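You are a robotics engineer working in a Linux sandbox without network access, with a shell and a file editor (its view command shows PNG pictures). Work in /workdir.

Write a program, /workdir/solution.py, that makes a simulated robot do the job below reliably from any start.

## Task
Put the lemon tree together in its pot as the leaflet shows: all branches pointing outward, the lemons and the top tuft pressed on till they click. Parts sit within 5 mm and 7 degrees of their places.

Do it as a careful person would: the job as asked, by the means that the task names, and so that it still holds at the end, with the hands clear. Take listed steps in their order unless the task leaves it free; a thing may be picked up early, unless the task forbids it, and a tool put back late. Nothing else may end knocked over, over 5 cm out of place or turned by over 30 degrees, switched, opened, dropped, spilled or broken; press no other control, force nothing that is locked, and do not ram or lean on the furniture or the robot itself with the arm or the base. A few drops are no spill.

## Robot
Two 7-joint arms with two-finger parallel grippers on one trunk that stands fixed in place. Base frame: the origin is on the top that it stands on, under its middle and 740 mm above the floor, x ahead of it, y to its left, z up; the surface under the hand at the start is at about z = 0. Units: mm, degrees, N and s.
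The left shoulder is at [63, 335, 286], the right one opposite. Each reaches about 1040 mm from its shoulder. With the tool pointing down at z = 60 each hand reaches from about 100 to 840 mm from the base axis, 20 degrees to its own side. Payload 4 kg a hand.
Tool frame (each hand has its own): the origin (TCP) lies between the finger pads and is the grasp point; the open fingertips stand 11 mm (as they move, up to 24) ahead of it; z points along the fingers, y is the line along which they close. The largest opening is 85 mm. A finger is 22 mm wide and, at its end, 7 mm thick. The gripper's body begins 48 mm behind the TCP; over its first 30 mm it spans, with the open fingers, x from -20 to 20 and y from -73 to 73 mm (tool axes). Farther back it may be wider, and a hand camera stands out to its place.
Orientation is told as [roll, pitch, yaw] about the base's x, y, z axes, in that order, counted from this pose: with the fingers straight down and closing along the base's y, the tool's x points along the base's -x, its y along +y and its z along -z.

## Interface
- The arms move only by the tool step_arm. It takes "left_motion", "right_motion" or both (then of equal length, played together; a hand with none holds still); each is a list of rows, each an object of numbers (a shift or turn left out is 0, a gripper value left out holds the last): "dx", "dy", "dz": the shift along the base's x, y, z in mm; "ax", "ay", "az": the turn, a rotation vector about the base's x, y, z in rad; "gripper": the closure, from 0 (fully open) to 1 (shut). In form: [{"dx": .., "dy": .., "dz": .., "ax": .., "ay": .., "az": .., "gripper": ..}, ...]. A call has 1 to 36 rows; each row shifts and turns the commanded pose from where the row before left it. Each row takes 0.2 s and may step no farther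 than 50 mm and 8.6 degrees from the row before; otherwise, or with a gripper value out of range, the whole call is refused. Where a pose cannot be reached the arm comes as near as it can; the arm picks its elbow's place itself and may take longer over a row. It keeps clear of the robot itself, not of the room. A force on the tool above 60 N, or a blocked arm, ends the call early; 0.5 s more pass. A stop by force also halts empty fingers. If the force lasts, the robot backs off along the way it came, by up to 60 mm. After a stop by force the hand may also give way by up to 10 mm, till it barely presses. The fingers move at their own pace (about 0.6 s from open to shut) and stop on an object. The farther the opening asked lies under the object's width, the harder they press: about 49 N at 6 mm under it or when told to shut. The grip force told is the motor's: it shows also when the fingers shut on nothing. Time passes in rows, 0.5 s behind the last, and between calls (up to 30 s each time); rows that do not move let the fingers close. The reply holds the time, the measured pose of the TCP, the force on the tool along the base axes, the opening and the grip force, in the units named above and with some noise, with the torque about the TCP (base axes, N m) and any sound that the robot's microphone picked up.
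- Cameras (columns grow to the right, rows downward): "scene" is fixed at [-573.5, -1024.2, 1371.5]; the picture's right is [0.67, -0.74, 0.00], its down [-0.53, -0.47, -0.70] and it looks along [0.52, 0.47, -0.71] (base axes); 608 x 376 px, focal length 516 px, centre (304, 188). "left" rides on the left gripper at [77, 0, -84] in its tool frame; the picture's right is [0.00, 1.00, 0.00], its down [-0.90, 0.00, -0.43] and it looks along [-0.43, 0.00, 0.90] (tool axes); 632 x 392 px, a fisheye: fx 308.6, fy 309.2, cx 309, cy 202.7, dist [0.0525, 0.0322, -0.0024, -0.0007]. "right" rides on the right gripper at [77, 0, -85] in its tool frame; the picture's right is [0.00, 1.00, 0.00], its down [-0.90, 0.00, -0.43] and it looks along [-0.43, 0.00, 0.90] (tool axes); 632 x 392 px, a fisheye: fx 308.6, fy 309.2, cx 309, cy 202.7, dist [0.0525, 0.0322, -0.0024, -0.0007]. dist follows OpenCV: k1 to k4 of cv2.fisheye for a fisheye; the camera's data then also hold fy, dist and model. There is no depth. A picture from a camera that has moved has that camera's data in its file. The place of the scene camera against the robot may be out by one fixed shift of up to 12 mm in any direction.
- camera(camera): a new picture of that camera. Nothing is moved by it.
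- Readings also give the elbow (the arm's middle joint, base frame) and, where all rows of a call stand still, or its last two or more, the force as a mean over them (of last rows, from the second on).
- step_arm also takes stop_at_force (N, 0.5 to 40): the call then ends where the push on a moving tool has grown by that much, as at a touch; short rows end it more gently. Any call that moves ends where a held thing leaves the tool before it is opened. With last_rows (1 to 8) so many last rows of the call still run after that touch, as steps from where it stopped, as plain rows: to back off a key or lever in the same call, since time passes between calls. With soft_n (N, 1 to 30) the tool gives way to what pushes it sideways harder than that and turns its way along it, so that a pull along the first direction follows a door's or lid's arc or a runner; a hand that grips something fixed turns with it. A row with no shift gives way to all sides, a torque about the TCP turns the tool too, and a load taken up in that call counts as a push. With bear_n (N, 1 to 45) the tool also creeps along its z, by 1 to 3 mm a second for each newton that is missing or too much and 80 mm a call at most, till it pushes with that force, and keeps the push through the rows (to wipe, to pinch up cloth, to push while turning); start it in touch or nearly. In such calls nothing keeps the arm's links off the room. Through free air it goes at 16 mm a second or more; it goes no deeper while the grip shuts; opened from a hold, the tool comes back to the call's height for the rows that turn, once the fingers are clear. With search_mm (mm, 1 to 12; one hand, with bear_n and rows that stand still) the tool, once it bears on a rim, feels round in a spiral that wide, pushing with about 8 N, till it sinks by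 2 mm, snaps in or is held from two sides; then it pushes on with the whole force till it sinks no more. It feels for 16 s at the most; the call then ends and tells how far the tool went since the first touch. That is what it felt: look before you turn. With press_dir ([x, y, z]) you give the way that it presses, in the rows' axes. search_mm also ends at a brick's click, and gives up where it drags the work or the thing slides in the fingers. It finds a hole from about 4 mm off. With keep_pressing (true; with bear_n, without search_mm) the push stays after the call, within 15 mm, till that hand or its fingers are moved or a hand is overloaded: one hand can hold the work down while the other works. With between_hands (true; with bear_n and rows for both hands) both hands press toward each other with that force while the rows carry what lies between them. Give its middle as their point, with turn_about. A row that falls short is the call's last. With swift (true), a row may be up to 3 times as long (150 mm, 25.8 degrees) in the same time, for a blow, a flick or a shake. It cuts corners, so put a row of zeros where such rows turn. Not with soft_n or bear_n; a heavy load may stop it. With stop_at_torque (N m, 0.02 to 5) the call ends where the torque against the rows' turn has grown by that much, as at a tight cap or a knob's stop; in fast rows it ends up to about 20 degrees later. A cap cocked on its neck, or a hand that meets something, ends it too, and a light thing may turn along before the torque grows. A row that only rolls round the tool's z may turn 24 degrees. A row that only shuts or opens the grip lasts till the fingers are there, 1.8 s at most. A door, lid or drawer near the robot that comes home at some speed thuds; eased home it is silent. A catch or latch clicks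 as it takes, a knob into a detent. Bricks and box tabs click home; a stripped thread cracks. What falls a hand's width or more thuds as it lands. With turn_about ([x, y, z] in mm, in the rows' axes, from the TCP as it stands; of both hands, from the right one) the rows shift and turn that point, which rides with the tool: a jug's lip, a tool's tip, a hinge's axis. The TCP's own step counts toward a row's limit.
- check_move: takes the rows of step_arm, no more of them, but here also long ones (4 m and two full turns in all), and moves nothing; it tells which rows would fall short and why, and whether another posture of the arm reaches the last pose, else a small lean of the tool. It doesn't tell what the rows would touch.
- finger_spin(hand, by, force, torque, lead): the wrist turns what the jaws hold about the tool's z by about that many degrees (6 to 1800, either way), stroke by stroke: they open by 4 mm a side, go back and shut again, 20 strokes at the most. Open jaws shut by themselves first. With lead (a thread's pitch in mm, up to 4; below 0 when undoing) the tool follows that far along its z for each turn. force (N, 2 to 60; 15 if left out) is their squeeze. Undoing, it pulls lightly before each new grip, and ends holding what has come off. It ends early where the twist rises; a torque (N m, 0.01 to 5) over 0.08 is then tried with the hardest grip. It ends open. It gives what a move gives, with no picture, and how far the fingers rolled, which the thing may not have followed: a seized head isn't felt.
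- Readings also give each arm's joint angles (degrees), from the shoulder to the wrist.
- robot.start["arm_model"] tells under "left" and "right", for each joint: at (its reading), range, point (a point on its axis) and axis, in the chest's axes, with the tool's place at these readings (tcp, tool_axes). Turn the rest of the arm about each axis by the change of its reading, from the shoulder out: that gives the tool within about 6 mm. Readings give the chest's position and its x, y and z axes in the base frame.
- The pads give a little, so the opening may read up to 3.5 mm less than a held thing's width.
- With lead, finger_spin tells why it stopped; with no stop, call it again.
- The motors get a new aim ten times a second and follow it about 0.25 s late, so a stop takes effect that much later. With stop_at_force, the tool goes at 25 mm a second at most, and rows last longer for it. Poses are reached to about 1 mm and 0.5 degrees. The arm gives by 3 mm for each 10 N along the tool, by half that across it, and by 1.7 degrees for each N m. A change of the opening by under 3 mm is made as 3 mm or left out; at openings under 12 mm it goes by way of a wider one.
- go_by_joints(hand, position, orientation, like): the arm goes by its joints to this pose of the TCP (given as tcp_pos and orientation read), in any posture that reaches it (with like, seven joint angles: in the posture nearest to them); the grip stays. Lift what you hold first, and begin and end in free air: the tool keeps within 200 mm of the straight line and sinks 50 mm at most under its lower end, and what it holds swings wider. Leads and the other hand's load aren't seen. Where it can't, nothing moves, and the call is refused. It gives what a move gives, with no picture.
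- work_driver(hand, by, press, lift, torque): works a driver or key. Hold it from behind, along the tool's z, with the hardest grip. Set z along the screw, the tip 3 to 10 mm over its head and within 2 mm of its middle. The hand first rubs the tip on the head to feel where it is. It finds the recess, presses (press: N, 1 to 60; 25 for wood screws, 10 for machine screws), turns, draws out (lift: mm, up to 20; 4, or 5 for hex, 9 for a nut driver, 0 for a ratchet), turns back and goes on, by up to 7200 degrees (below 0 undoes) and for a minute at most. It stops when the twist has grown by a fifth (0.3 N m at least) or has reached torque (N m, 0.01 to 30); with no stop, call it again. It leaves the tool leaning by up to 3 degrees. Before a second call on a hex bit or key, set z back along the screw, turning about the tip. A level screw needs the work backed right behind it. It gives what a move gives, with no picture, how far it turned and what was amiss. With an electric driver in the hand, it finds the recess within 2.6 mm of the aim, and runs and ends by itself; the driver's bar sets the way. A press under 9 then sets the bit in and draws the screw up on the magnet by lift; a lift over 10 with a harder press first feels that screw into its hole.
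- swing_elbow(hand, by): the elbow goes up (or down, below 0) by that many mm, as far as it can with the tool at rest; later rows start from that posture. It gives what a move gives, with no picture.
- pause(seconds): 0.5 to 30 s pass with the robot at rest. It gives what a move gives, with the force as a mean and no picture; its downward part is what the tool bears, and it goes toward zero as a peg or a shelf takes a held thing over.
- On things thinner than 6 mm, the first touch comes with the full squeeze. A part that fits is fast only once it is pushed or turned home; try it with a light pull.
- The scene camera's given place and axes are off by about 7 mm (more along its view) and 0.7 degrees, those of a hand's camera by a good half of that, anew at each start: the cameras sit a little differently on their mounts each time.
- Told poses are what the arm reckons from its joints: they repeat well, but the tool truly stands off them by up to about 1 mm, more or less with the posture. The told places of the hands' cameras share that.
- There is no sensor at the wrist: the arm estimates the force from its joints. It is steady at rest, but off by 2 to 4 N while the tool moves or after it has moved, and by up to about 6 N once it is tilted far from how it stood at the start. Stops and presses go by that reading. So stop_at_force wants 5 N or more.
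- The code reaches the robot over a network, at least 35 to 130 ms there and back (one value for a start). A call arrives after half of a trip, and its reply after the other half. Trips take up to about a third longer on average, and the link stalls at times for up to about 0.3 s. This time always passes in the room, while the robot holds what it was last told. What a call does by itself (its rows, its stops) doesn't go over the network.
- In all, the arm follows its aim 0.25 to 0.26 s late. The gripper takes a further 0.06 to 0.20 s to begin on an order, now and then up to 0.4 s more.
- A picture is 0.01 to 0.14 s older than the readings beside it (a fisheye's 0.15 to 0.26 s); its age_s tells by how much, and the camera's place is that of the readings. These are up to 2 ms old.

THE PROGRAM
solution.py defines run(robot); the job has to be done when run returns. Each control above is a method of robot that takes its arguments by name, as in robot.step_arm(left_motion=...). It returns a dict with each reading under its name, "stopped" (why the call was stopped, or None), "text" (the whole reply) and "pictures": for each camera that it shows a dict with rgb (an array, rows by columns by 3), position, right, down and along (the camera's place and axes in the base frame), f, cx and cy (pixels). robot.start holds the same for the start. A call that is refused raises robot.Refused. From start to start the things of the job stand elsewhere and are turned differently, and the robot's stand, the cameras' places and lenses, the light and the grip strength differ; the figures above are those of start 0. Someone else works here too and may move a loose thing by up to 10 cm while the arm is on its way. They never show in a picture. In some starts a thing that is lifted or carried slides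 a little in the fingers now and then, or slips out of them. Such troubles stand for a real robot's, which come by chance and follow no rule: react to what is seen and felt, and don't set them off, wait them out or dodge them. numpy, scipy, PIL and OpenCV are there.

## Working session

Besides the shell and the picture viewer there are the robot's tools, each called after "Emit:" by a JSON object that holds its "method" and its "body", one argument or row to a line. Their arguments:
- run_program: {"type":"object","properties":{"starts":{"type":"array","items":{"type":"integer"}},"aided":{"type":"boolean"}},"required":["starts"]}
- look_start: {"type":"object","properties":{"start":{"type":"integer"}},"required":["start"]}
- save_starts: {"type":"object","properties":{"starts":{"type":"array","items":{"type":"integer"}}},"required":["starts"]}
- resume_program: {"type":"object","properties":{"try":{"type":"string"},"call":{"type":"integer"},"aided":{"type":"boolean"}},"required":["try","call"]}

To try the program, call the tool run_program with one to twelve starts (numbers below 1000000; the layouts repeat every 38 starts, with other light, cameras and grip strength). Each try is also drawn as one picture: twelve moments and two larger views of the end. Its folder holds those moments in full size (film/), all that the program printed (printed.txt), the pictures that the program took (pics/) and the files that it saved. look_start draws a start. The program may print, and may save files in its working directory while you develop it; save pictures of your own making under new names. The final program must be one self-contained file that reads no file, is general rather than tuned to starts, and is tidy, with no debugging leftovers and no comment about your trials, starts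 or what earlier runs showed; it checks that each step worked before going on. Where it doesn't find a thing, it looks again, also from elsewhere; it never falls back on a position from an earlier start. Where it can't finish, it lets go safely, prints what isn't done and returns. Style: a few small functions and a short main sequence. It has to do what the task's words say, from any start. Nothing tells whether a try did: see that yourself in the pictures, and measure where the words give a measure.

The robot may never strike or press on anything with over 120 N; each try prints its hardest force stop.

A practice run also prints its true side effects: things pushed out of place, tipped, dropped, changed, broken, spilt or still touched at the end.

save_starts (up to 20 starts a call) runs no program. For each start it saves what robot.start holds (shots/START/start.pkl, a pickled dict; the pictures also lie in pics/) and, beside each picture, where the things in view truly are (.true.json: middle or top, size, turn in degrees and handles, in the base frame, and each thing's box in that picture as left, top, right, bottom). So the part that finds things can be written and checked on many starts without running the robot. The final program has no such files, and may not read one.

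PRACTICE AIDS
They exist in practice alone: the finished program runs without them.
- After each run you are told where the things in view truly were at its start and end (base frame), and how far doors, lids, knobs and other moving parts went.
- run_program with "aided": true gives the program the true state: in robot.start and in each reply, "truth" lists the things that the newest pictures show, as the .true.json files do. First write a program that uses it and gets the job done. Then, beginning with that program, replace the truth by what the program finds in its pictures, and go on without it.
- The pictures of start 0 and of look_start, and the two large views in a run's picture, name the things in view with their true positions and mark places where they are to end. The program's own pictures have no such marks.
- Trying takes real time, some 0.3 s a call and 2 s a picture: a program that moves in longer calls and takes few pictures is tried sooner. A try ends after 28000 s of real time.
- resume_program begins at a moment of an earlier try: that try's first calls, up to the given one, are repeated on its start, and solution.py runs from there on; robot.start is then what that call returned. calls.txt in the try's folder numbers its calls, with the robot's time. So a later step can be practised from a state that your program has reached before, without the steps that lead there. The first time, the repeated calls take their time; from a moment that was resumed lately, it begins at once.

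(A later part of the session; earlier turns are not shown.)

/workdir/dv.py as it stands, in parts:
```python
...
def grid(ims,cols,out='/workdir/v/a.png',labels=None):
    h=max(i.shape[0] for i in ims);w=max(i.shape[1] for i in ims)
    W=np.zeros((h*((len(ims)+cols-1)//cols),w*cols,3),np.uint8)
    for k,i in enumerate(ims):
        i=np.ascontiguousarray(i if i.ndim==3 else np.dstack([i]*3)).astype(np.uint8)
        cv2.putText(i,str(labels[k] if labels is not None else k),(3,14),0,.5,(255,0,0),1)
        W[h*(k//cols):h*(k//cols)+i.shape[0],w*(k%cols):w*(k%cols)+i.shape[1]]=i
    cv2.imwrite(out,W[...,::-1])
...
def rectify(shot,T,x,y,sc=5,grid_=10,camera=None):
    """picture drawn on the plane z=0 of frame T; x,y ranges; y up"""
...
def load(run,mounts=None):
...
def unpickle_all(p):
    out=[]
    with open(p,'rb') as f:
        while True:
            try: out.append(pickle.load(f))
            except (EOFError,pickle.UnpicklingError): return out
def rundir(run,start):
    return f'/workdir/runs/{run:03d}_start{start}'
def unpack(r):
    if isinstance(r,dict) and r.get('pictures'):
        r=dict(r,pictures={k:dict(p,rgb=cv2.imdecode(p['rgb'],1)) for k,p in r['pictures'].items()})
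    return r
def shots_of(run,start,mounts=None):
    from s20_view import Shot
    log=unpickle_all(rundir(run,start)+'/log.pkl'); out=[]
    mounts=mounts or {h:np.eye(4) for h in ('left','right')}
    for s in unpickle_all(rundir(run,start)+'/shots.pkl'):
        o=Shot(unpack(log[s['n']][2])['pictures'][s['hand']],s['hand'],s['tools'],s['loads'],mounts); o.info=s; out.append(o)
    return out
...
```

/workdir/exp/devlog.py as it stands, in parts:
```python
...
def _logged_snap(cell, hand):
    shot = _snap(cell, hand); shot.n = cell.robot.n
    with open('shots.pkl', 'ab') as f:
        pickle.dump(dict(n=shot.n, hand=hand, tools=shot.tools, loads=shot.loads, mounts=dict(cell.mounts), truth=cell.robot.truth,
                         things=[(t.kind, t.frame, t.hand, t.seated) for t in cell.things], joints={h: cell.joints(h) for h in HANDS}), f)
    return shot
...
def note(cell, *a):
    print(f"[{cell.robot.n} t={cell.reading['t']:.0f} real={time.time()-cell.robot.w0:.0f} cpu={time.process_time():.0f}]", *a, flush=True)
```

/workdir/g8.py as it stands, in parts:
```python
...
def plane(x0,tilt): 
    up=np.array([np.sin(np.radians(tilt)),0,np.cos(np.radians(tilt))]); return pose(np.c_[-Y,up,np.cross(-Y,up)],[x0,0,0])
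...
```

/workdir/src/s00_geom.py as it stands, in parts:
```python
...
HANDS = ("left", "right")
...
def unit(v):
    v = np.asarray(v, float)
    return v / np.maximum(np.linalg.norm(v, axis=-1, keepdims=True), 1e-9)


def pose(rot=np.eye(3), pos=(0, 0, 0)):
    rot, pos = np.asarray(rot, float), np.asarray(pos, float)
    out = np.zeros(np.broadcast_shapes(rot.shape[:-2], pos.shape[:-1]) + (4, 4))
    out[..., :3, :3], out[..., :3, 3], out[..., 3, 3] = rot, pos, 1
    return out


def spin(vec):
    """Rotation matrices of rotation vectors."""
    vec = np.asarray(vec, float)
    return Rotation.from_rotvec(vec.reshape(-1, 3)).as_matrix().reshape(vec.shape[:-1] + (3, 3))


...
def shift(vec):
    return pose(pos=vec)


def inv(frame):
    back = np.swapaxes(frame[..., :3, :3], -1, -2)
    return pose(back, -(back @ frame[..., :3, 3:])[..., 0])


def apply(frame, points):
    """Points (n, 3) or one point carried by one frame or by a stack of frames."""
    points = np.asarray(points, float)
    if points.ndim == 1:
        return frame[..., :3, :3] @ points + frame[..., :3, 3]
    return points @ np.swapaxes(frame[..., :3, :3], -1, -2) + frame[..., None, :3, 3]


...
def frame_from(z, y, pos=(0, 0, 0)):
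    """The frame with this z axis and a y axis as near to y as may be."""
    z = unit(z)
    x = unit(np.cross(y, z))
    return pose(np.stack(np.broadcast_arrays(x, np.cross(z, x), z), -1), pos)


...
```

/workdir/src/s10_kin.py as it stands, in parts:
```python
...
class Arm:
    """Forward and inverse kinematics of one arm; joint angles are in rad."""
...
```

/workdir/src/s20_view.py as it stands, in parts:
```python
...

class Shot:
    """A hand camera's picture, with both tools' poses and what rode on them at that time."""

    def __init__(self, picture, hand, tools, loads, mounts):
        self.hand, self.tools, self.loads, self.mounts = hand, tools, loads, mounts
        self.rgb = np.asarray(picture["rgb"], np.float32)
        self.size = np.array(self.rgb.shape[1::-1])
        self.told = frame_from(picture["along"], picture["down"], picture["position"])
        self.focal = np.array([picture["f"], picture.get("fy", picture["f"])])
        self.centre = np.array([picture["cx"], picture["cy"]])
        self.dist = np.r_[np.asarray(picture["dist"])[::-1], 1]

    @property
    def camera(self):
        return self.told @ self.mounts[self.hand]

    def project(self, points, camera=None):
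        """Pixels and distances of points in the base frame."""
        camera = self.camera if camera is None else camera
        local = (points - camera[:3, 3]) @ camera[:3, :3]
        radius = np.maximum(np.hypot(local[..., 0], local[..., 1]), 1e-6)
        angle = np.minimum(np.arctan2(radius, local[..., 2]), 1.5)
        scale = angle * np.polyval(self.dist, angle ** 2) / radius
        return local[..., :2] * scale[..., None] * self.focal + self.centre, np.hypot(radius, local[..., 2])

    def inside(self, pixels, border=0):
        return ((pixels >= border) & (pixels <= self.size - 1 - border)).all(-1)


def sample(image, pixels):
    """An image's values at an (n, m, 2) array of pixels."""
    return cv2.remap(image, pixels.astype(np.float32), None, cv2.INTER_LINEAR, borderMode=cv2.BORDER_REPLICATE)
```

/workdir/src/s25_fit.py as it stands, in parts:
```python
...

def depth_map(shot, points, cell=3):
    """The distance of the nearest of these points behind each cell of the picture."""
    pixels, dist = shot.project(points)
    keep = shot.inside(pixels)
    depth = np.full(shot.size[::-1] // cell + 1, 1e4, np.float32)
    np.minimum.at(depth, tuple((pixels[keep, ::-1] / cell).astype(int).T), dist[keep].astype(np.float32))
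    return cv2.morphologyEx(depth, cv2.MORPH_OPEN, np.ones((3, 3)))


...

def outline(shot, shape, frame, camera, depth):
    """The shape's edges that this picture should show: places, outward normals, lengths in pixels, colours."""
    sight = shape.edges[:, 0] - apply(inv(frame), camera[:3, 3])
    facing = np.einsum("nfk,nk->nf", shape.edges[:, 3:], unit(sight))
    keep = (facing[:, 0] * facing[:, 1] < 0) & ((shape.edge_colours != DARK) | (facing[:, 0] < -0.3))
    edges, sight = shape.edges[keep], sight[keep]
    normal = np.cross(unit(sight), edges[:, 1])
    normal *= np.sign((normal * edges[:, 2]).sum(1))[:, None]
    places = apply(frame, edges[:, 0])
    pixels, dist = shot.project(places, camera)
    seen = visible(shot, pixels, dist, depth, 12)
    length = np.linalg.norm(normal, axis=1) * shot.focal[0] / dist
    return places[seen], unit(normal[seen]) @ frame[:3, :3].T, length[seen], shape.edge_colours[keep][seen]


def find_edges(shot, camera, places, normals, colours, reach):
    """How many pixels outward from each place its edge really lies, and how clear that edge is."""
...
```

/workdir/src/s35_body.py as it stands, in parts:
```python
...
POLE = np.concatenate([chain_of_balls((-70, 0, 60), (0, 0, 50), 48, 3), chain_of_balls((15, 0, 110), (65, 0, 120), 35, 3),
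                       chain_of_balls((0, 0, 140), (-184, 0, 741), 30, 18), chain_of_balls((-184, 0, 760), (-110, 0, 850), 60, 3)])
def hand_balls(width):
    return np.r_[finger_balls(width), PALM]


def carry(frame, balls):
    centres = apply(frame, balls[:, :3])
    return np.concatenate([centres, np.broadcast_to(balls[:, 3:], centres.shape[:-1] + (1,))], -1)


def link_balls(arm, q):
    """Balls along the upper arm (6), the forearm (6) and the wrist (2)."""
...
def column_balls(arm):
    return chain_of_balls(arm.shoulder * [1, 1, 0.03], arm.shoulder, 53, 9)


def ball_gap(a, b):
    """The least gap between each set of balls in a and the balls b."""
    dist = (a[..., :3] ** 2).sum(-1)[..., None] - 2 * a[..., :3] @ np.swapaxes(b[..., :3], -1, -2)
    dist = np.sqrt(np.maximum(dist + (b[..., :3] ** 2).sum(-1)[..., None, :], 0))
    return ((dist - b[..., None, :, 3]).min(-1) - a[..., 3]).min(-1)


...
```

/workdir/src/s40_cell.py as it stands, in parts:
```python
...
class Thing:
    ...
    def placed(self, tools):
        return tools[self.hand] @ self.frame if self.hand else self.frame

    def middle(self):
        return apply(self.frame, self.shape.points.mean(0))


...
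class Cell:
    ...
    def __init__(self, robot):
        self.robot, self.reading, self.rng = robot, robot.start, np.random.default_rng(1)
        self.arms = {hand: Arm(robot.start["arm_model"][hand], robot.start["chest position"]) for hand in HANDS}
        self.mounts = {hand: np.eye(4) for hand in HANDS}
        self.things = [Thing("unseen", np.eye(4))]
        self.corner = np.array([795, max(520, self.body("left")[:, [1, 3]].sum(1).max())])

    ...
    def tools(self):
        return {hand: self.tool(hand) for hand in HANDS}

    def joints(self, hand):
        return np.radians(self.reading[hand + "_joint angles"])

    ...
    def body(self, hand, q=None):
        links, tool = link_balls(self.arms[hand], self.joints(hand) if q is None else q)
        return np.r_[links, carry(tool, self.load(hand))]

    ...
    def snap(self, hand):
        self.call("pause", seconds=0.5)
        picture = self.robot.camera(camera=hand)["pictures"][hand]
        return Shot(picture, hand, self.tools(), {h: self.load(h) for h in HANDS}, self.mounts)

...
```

View /workdir/v/a.png

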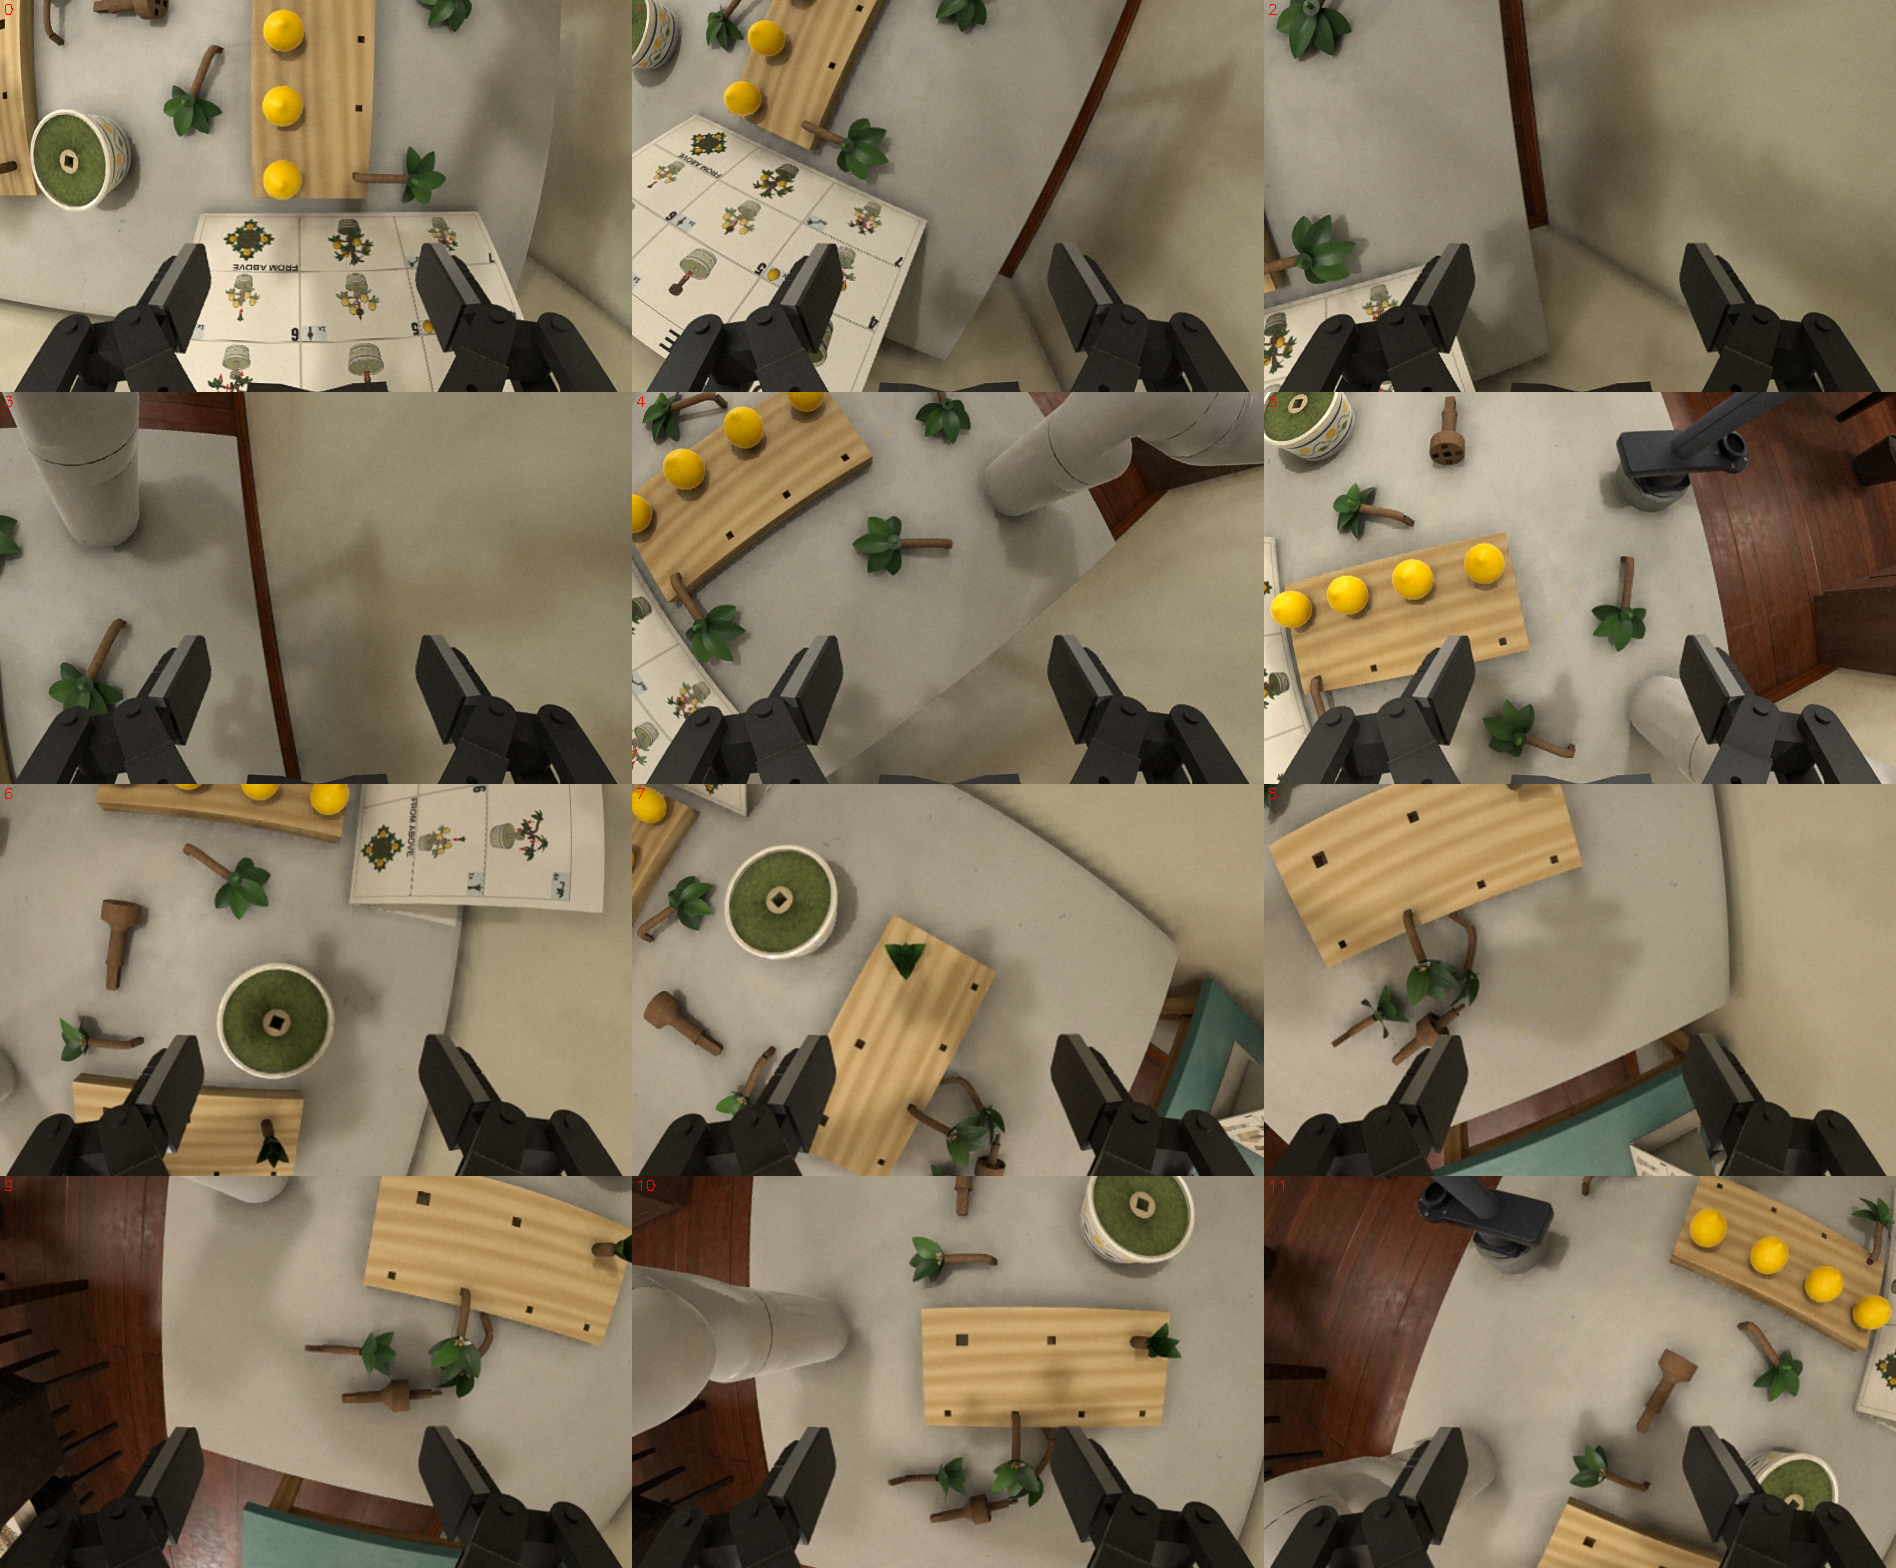

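```bash
cd /workdir && python3 - <<'E'
p='src/s20_view.py'; t=open(p).read()
t=t[:t.index('class Shot')]+'''class Shot:
    """A hand camera's picture, with the tools' poses and the robot's body at that time."""

    def __init__(self, picture, hand, tools, body, mounts):
        self.hand, self.tools, self.body, self.mounts = hand, tools, body, mounts
        self.rgb = np.asarray(picture["rgb"], np.float32)
        self.size = np.array(self.rgb.shape[1::-1])
        self.told = frame_from(picture["along"], picture["down"], picture["position"])
        self.focal = np.array([picture["f"], picture.get("fy", picture["f"])])
        self.centre = np.array([picture["cx"], picture["cy"]])
        self.dist = np.r_[np.asarray(picture["dist"])[::-1], 1]
        self.maps = None

    @property
    def camera(self):
        return self.told @ self.mounts[self.hand]

    def project(self, points, camera=None):
        """Pixels and distances of points in the base frame."""
        camera = self.camera if camera is None else camera
        local = (points - camera[:3, 3]) @ camera[:3, :3]
        radius = np.maximum(np.hypot(local[..., 0], local[..., 1]), 1e-6)
        angle = np.minimum(np.arctan2(radius, local[..., 2]), 1.5)
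        scale = angle * np.polyval(self.dist, angle ** 2) / radius
        return local[..., :2] * scale[..., None] * self.focal + self.centre, np.hypot(radius, local[..., 2])

    def inside(self, pixels, border=0):
        return ((pixels >= border) & (pixels <= self.size - 1 - border)).all(-1)

    def rays(self, step):
        """The lines of sight, in base axes, of every so many pixels."""
        flat = (np.stack(np.meshgrid(*(np.arange(0, n, step) for n in self.size)), -1) - self.centre) / self.focal
        angles = np.linspace(0, 1.4, 200)
        angle = np.interp(np.linalg.norm(flat, axis=-1), angles * np.polyval(self.dist, angles ** 2), angles)[..., None]
        return np.concatenate([unit(flat) * np.sin(angle), np.cos(angle)], -1) @ self.camera[:3, :3].T

    def ground(self, step):
        """Where those lines meet the table's plane."""
        rays, eye = self.rays(step), self.camera[:3, 3]
        return eye + rays * eye[2] / np.maximum(-rays[..., 2:], 1e-3)

    @functools.cached_property
    def robot_depth(self):
        """How far away the robot's own body is in each cell of the picture."""
        rays, centres = self.rays(CELL).astype(np.float32), self.body[:, :3] - self.camera[:3, 3]
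        depth, dist = np.full(rays.shape[:2], 1e4, np.float32), np.linalg.norm(centres, axis=1)
        ahead = (centres @ self.camera[:3, 2] + self.body[:, 3] > 0.3 * dist) & (dist > self.body[:, 3] + 12)
        for centre, far, radius in zip(centres[ahead], dist[ahead], self.body[ahead, 3]):
            hit = rays @ centre.astype(np.float32) > np.sqrt(far ** 2 - (radius + 1) ** 2)
            depth[hit] = np.minimum(depth[hit], far - radius - 8)
        return depth


CELL = 3


def sample(image, pixels):
    """An image's values at an (n, m, 2) array of pixels."""
    return cv2.remap(image, pixels.astype(np.float32), None, cv2.INTER_LINEAR, borderMode=cv2.BORDER_REPLICATE)
'''
open(p,'w').write(t)

p='src/s25_fit.py'; t=open(p).read()
old=t[t.index('def depth_map'):t.index('def outline')]
new='''def cells_of(shot, pixels):
    cells = np.clip((pixels / CELL + 0.5).astype(int), 0, (shot.size - 1) // CELL)
    return cells[..., 1], cells[..., 0]


def depth_map(shot, things, camera=None):
    """How far away the robot or the nearest of these things is in each cell of the picture."""
    depth = np.full_like(shot.robot_depth, 1e4)
    for thing in things:
        pixels, dist = shot.project(apply(thing.placed(shot.tools), thing.shape.points), camera)
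        keep = shot.inside(pixels)
        np.minimum.at(depth, cells_of(shot, pixels[keep]), dist[keep].astype(np.float32))
    return np.minimum(cv2.morphologyEx(depth, cv2.MORPH_OPEN, np.ones((3, 3))), shot.robot_depth)


def visible(shot, pixels, dist, depth, slack):
    return shot.inside(pixels, 5) & (dist < depth[cells_of(shot, pixels)] + slack)


'''
t=t.replace(old,new)
t+='''

def nudged(frame, change, pivot=(0, 0, 0)):
    """The frame after a shift and a small turn about the pivot."""
    return shift(change[:3] + pivot) @ pose(spin(change[3:])) @ shift(-np.asarray(pivot)) @ frame


def levers(frame, places, normals, pivot=(0, 0, 0)):
    """How far each place moves along its normal with shifts and turns in this frame's axes."""
    normals = normals @ frame[:3, :3]
    return np.c_[normals, np.cross(apply(inv(frame), places) - pivot, normals)]


def edge_terms(shot, camera, thing, pivot, depth, reach):
    """A thing's edge offsets in one picture, their weights, and their levers for the thing and for the camera."""
    places, normals, lengths, colours = outline(shot, thing.shape, thing.placed(shot.tools), camera, depth)
    if len(places) < 6:
        return None
    offsets, clear = find_edges(shot, camera, places, normals, colours, reach)
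    normals = normals * shot.focal[0] / np.linalg.norm(places - camera[:3, 3], axis=1)[:, None]
    home = shot.tools[thing.hand] if thing.hand else np.eye(4)
    return offsets, clear * np.minimum(lengths, 4) / 4, levers(home, places, normals, pivot), -levers(camera, places, normals)


def robust_step(terms, state, slack, scale):
    """The change of the state that best explains the edge offsets, with little heed to stray ones."""
    step = np.zeros(len(state))
    for _ in range(5):
        normal, pull = np.diag(slack ** -2), -state * slack ** -2
        for columns, offsets, weights, jac in terms:
            weighted = jac.T * weights / (1 + ((offsets - jac @ step[columns]) / scale) ** 2)
            normal[np.ix_(columns, columns)] += weighted @ jac
            pull[columns] += weighted @ offsets
        step = np.linalg.solve(normal, pull)
    return step


def play(mm, degrees):
    """How far a pose may be off, along and about its three axes."""
    return np.r_[np.broadcast_to(mm, 3), np.radians(np.broadcast_to(degrees, 3))] + 1e-6


def fit(shots, free, things, reach=6, shake=None, mount=play(0, 0)):
    """Moves the free things (each with its play) till their outlines lie on the pictures' edges.

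    Each picture's camera may be off by its shake, and with a play for the mount the cameras are calibrated too.
    """
    starts = [(thing.frame, thing.middle()) for thing in free]
    slack = np.concatenate([*free.values(), *(shake or [play(0.4, 0.06)] * len(shots)), mount, mount])
    state, block = np.zeros((len(slack) // 6, 6)), np.arange(len(slack)).reshape(-1, 6)
    behind = [depth_map(shot, [thing for thing in things if thing not in free]) for shot in shots]
    for span in np.maximum(2, np.round(reach * 0.62 ** np.arange(3 + int(np.log2(reach)))).astype(int)):
        terms = []
        for k, shot in enumerate(shots):
            own, mounted = len(free) + k, HANDS.index(shot.hand) - 2
            camera = shot.camera @ nudged(np.eye(4), state[own] + state[mounted])
            depth = np.minimum(behind[k], depth_map(shot, free, camera))
            for i, thing in enumerate(free):
                found = edge_terms(shot, camera, thing, starts[i][1] + state[i, :3], depth, span)
                if found:
                    terms.append((block[[i, own, mounted]].ravel(), *found[:2], np.hstack([*found[2:], found[3]])))
        state += robust_step(terms, state.ravel(), slack, 0.25 * span).reshape(-1, 6)
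        for thing, change, (frame, pivot) in zip(free, state, starts):
            thing.frame = nudged(frame, change, pivot)
    for hand, change in zip(HANDS, state[-2:]):
        shots[0].mounts[hand] = shots[0].mounts[hand] @ nudged(np.eye(4), change)


def agreement(shots, thing, things):
    """The share of a thing's outline in these pictures that has an edge of its colour, and that outline's length."""
    met = total = 0
    for shot in shots:
        depth = depth_map(shot, {thing, *things})
        places, normals, lengths, colours = outline(shot, thing.shape, thing.placed(shot.tools), shot.camera, depth)
        if len(places):
            offsets, clear = find_edges(shot, shot.camera, places, normals, colours, 3)
            near = abs(offsets) < 1.2 + 0.8 * shot.focal[0] / np.linalg.norm(places - shot.camera[:3, 3], axis=1)
            met, total = met + (lengths * near * (clear > 0.2)).sum(), total + lengths.sum()
    return met / max(total, 1), total
'''
open(p,'w').write(t)

p='src/s40_cell.py'; t=open(p).read()
t=t.replace('''        return Shot(picture, hand, self.tools(), {h: self.load(h) for h in HANDS}, self.mounts)''',
'''        return Shot(picture, hand, self.tools(), robot_balls(self.arms, {h: (self.joints(h), self.width(h)) for h in HANDS}), self.mounts)''')
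t=t.replace('''max(520, self.body("left")[:, [1, 3]].sum(1).max())''','690.0')
open(p,'w').write(t)
p='src/s35_body.py'; t=open(p).read()
t=t.replace('''def ball_gap''','''def robot_balls(arms, states):
    """The whole robot, given each hand's joint angles and opening."""
    balls = [POLE]
    for hand, (q, width) in states.items():
        links, tool = link_balls(arms[hand], q)
        balls += [column_balls(arms[hand]), links, carry(tool, hand_balls(width))]
    return np.concatenate(balls)


def ball_gap''')
open(p,'w').write(t)

p='exp/devlog.py'; t=open(p).read()
t=t.replace('loads=shot.loads,','widths={h: cell.width(h) for h in HANDS},')
t=t.replace('''    print(f"[{cell''','''    with open('notes.txt', 'a') as f: print(f"[{cell''').replace('flush=True','file=f')
open(p,'w').write(t)
p='dv.py'; t=open(p).read()
t=t.replace('''        o=Shot(unpack(log[s['n']][2])['pictures'][s['hand']],s['hand'],s['tools'],s['loads'],mounts); o.info=s; out.append(o)''',
'''        body=robot_balls(arms,{h:(s['joints'][h],s.get('widths',{}).get(h,85)) for h in arms})
        o=Shot(unpack(log[s['n']][2])['pictures'][s['hand']],s['hand'],s['tools'],body,mounts); o.info=s; out.append(o)''')
t=t.replace('''    log=unpickle_all(rundir(run,start)+'/log.pkl'); out=[]
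''','''    from s35_body import robot_balls,Arm
    log=unpickle_all(rundir(run,start)+'/log.pkl'); out=[]
    arms={h:Arm(log[0][2]['arm_model'][h],log[0][2]['chest position']) for h in ('left','right')}
''')
open(p,'w').write(t)
E
cat > t3.py <<'E'
from dv import *
from s60_look import *
import time
STARTS=[1,2,3,4,6,7,9,11,13,15,18,19]
def white_of(shots):
    px=[]
    for s in shots:
        g=s.ground(CELL); m=(g[...,0]>0)&(g[...,0]<560)&(g[...,1]>-380)&(g[...,1]<420)&(s.robot_depth>5e3)
        px.append(s.rgb[::CELL,::CELL][m])
    px=np.concatenate(px); c=np.log(px+4); grey=(c.max(1)-c.min(1))
    px=px[grey<np.median(grey)+.03]
    return np.median(px[px.sum(1)>np.median(px.sum(1))],0)
if __name__=='__main__':
    ims=[]
    for k in STARTS:
        S=shots_of(5,k)
        for h,i in (('left',5),('right',7)):
            w=white_of([s for s in S[:12] if s.hand==h]); print(k,h,w,end='; ')
            if len(ims)<24: ims.append(cv2.resize(np.clip(S[i].rgb/w*170,0,255),None,fx=.62,fy=.62,interpolation=cv2.INTER_AREA))
        print()
    grid(ims,4)
E
python3 t3.py
```

```text
1 left [205. 192. 176.]; 1 right [210. 185. 168.]; 
2 left [203. 196. 178.]; 2 right [172. 161. 145.]; 
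3 left [162. 157. 145.]; 3 right [164. 155. 138.]; 
4 left [181. 150. 125.]; 4 right [188. 173. 153.]; 
6 left [191. 183. 164.]; 6 right [178. 162. 141.]; 
7 left [166. 154. 138.]; 7 right [169. 155. 137.]; 
9 left [198. 190. 170.]; 9 right [205. 198. 178.]; 
11 left [196. 183. 164.]; 11 right [196. 189. 172.]; 
13 left [180. 175. 161.]; 13 right [206. 202. 189.]; 
15 left [173. 165. 145.]; 15 right [172. 160. 139.]; 
18 left [199. 194. 180.]; 18 right [238. 220. 200.]; 
19 left [167. 156. 139.]; 19 right [164. 158. 147.]; 
```

View /workdir/v/a.png

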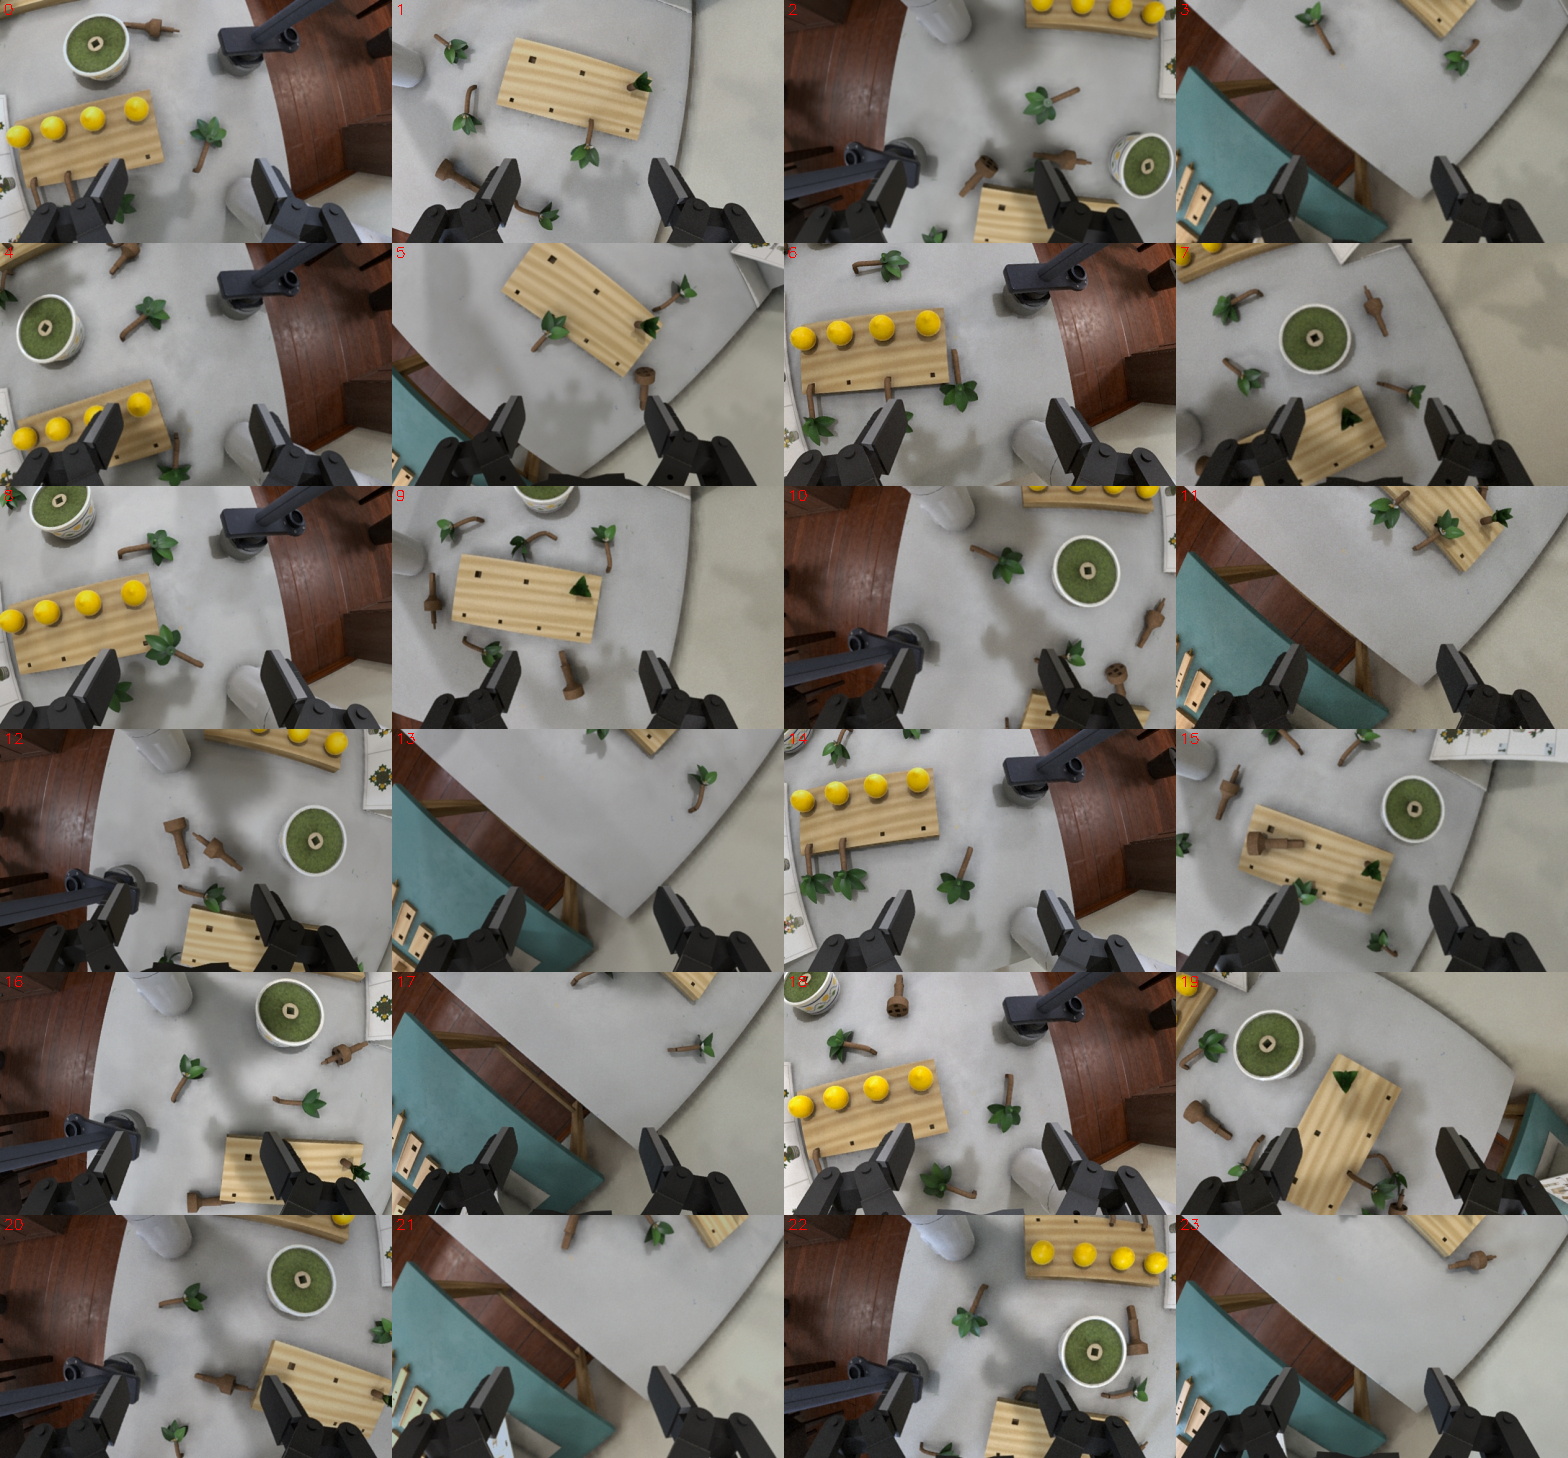

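```bash
cd /workdir && cat > t4.py <<'E'
from t3 import *
STARTS=[1,2,3,4,6,7,9,11,13,15,18,19]
LEAFLET=frame_from([-.866,0,.5],[.5,0,.866],(578,0,0))
ims=[]
for k in (4,15,2,13):
    S=shots_of(5,k)
    if k==4:
        for s in S: print(s.hand[0],white_of([s]),end=' ')
    for i in (0,6):
        ims.append(rectify(S[i],LEAFLET,(-800,100),(-20,320),sc=1,grid_=0))
grid(ims,2)
E
python3 t4.py
```

```text
l [189. 156. 131.] l [163. 135. 111.] l [165. 136. 113.] l [196. 162. 136.] l [177. 147. 122.] l [185. 152. 128.] r [188. 172. 151.] r [176. 161. 142.] r [189. 175. 155.] r [189. 174. 155.] r [204. 187. 165.] r [175. 160. 140.] l [202. 167. 140.] l [177. 146. 122.] l [190. 157. 131.] r [191. 175. 153.] r [195. 179. 158.] r [181. 166. 146.] 
```

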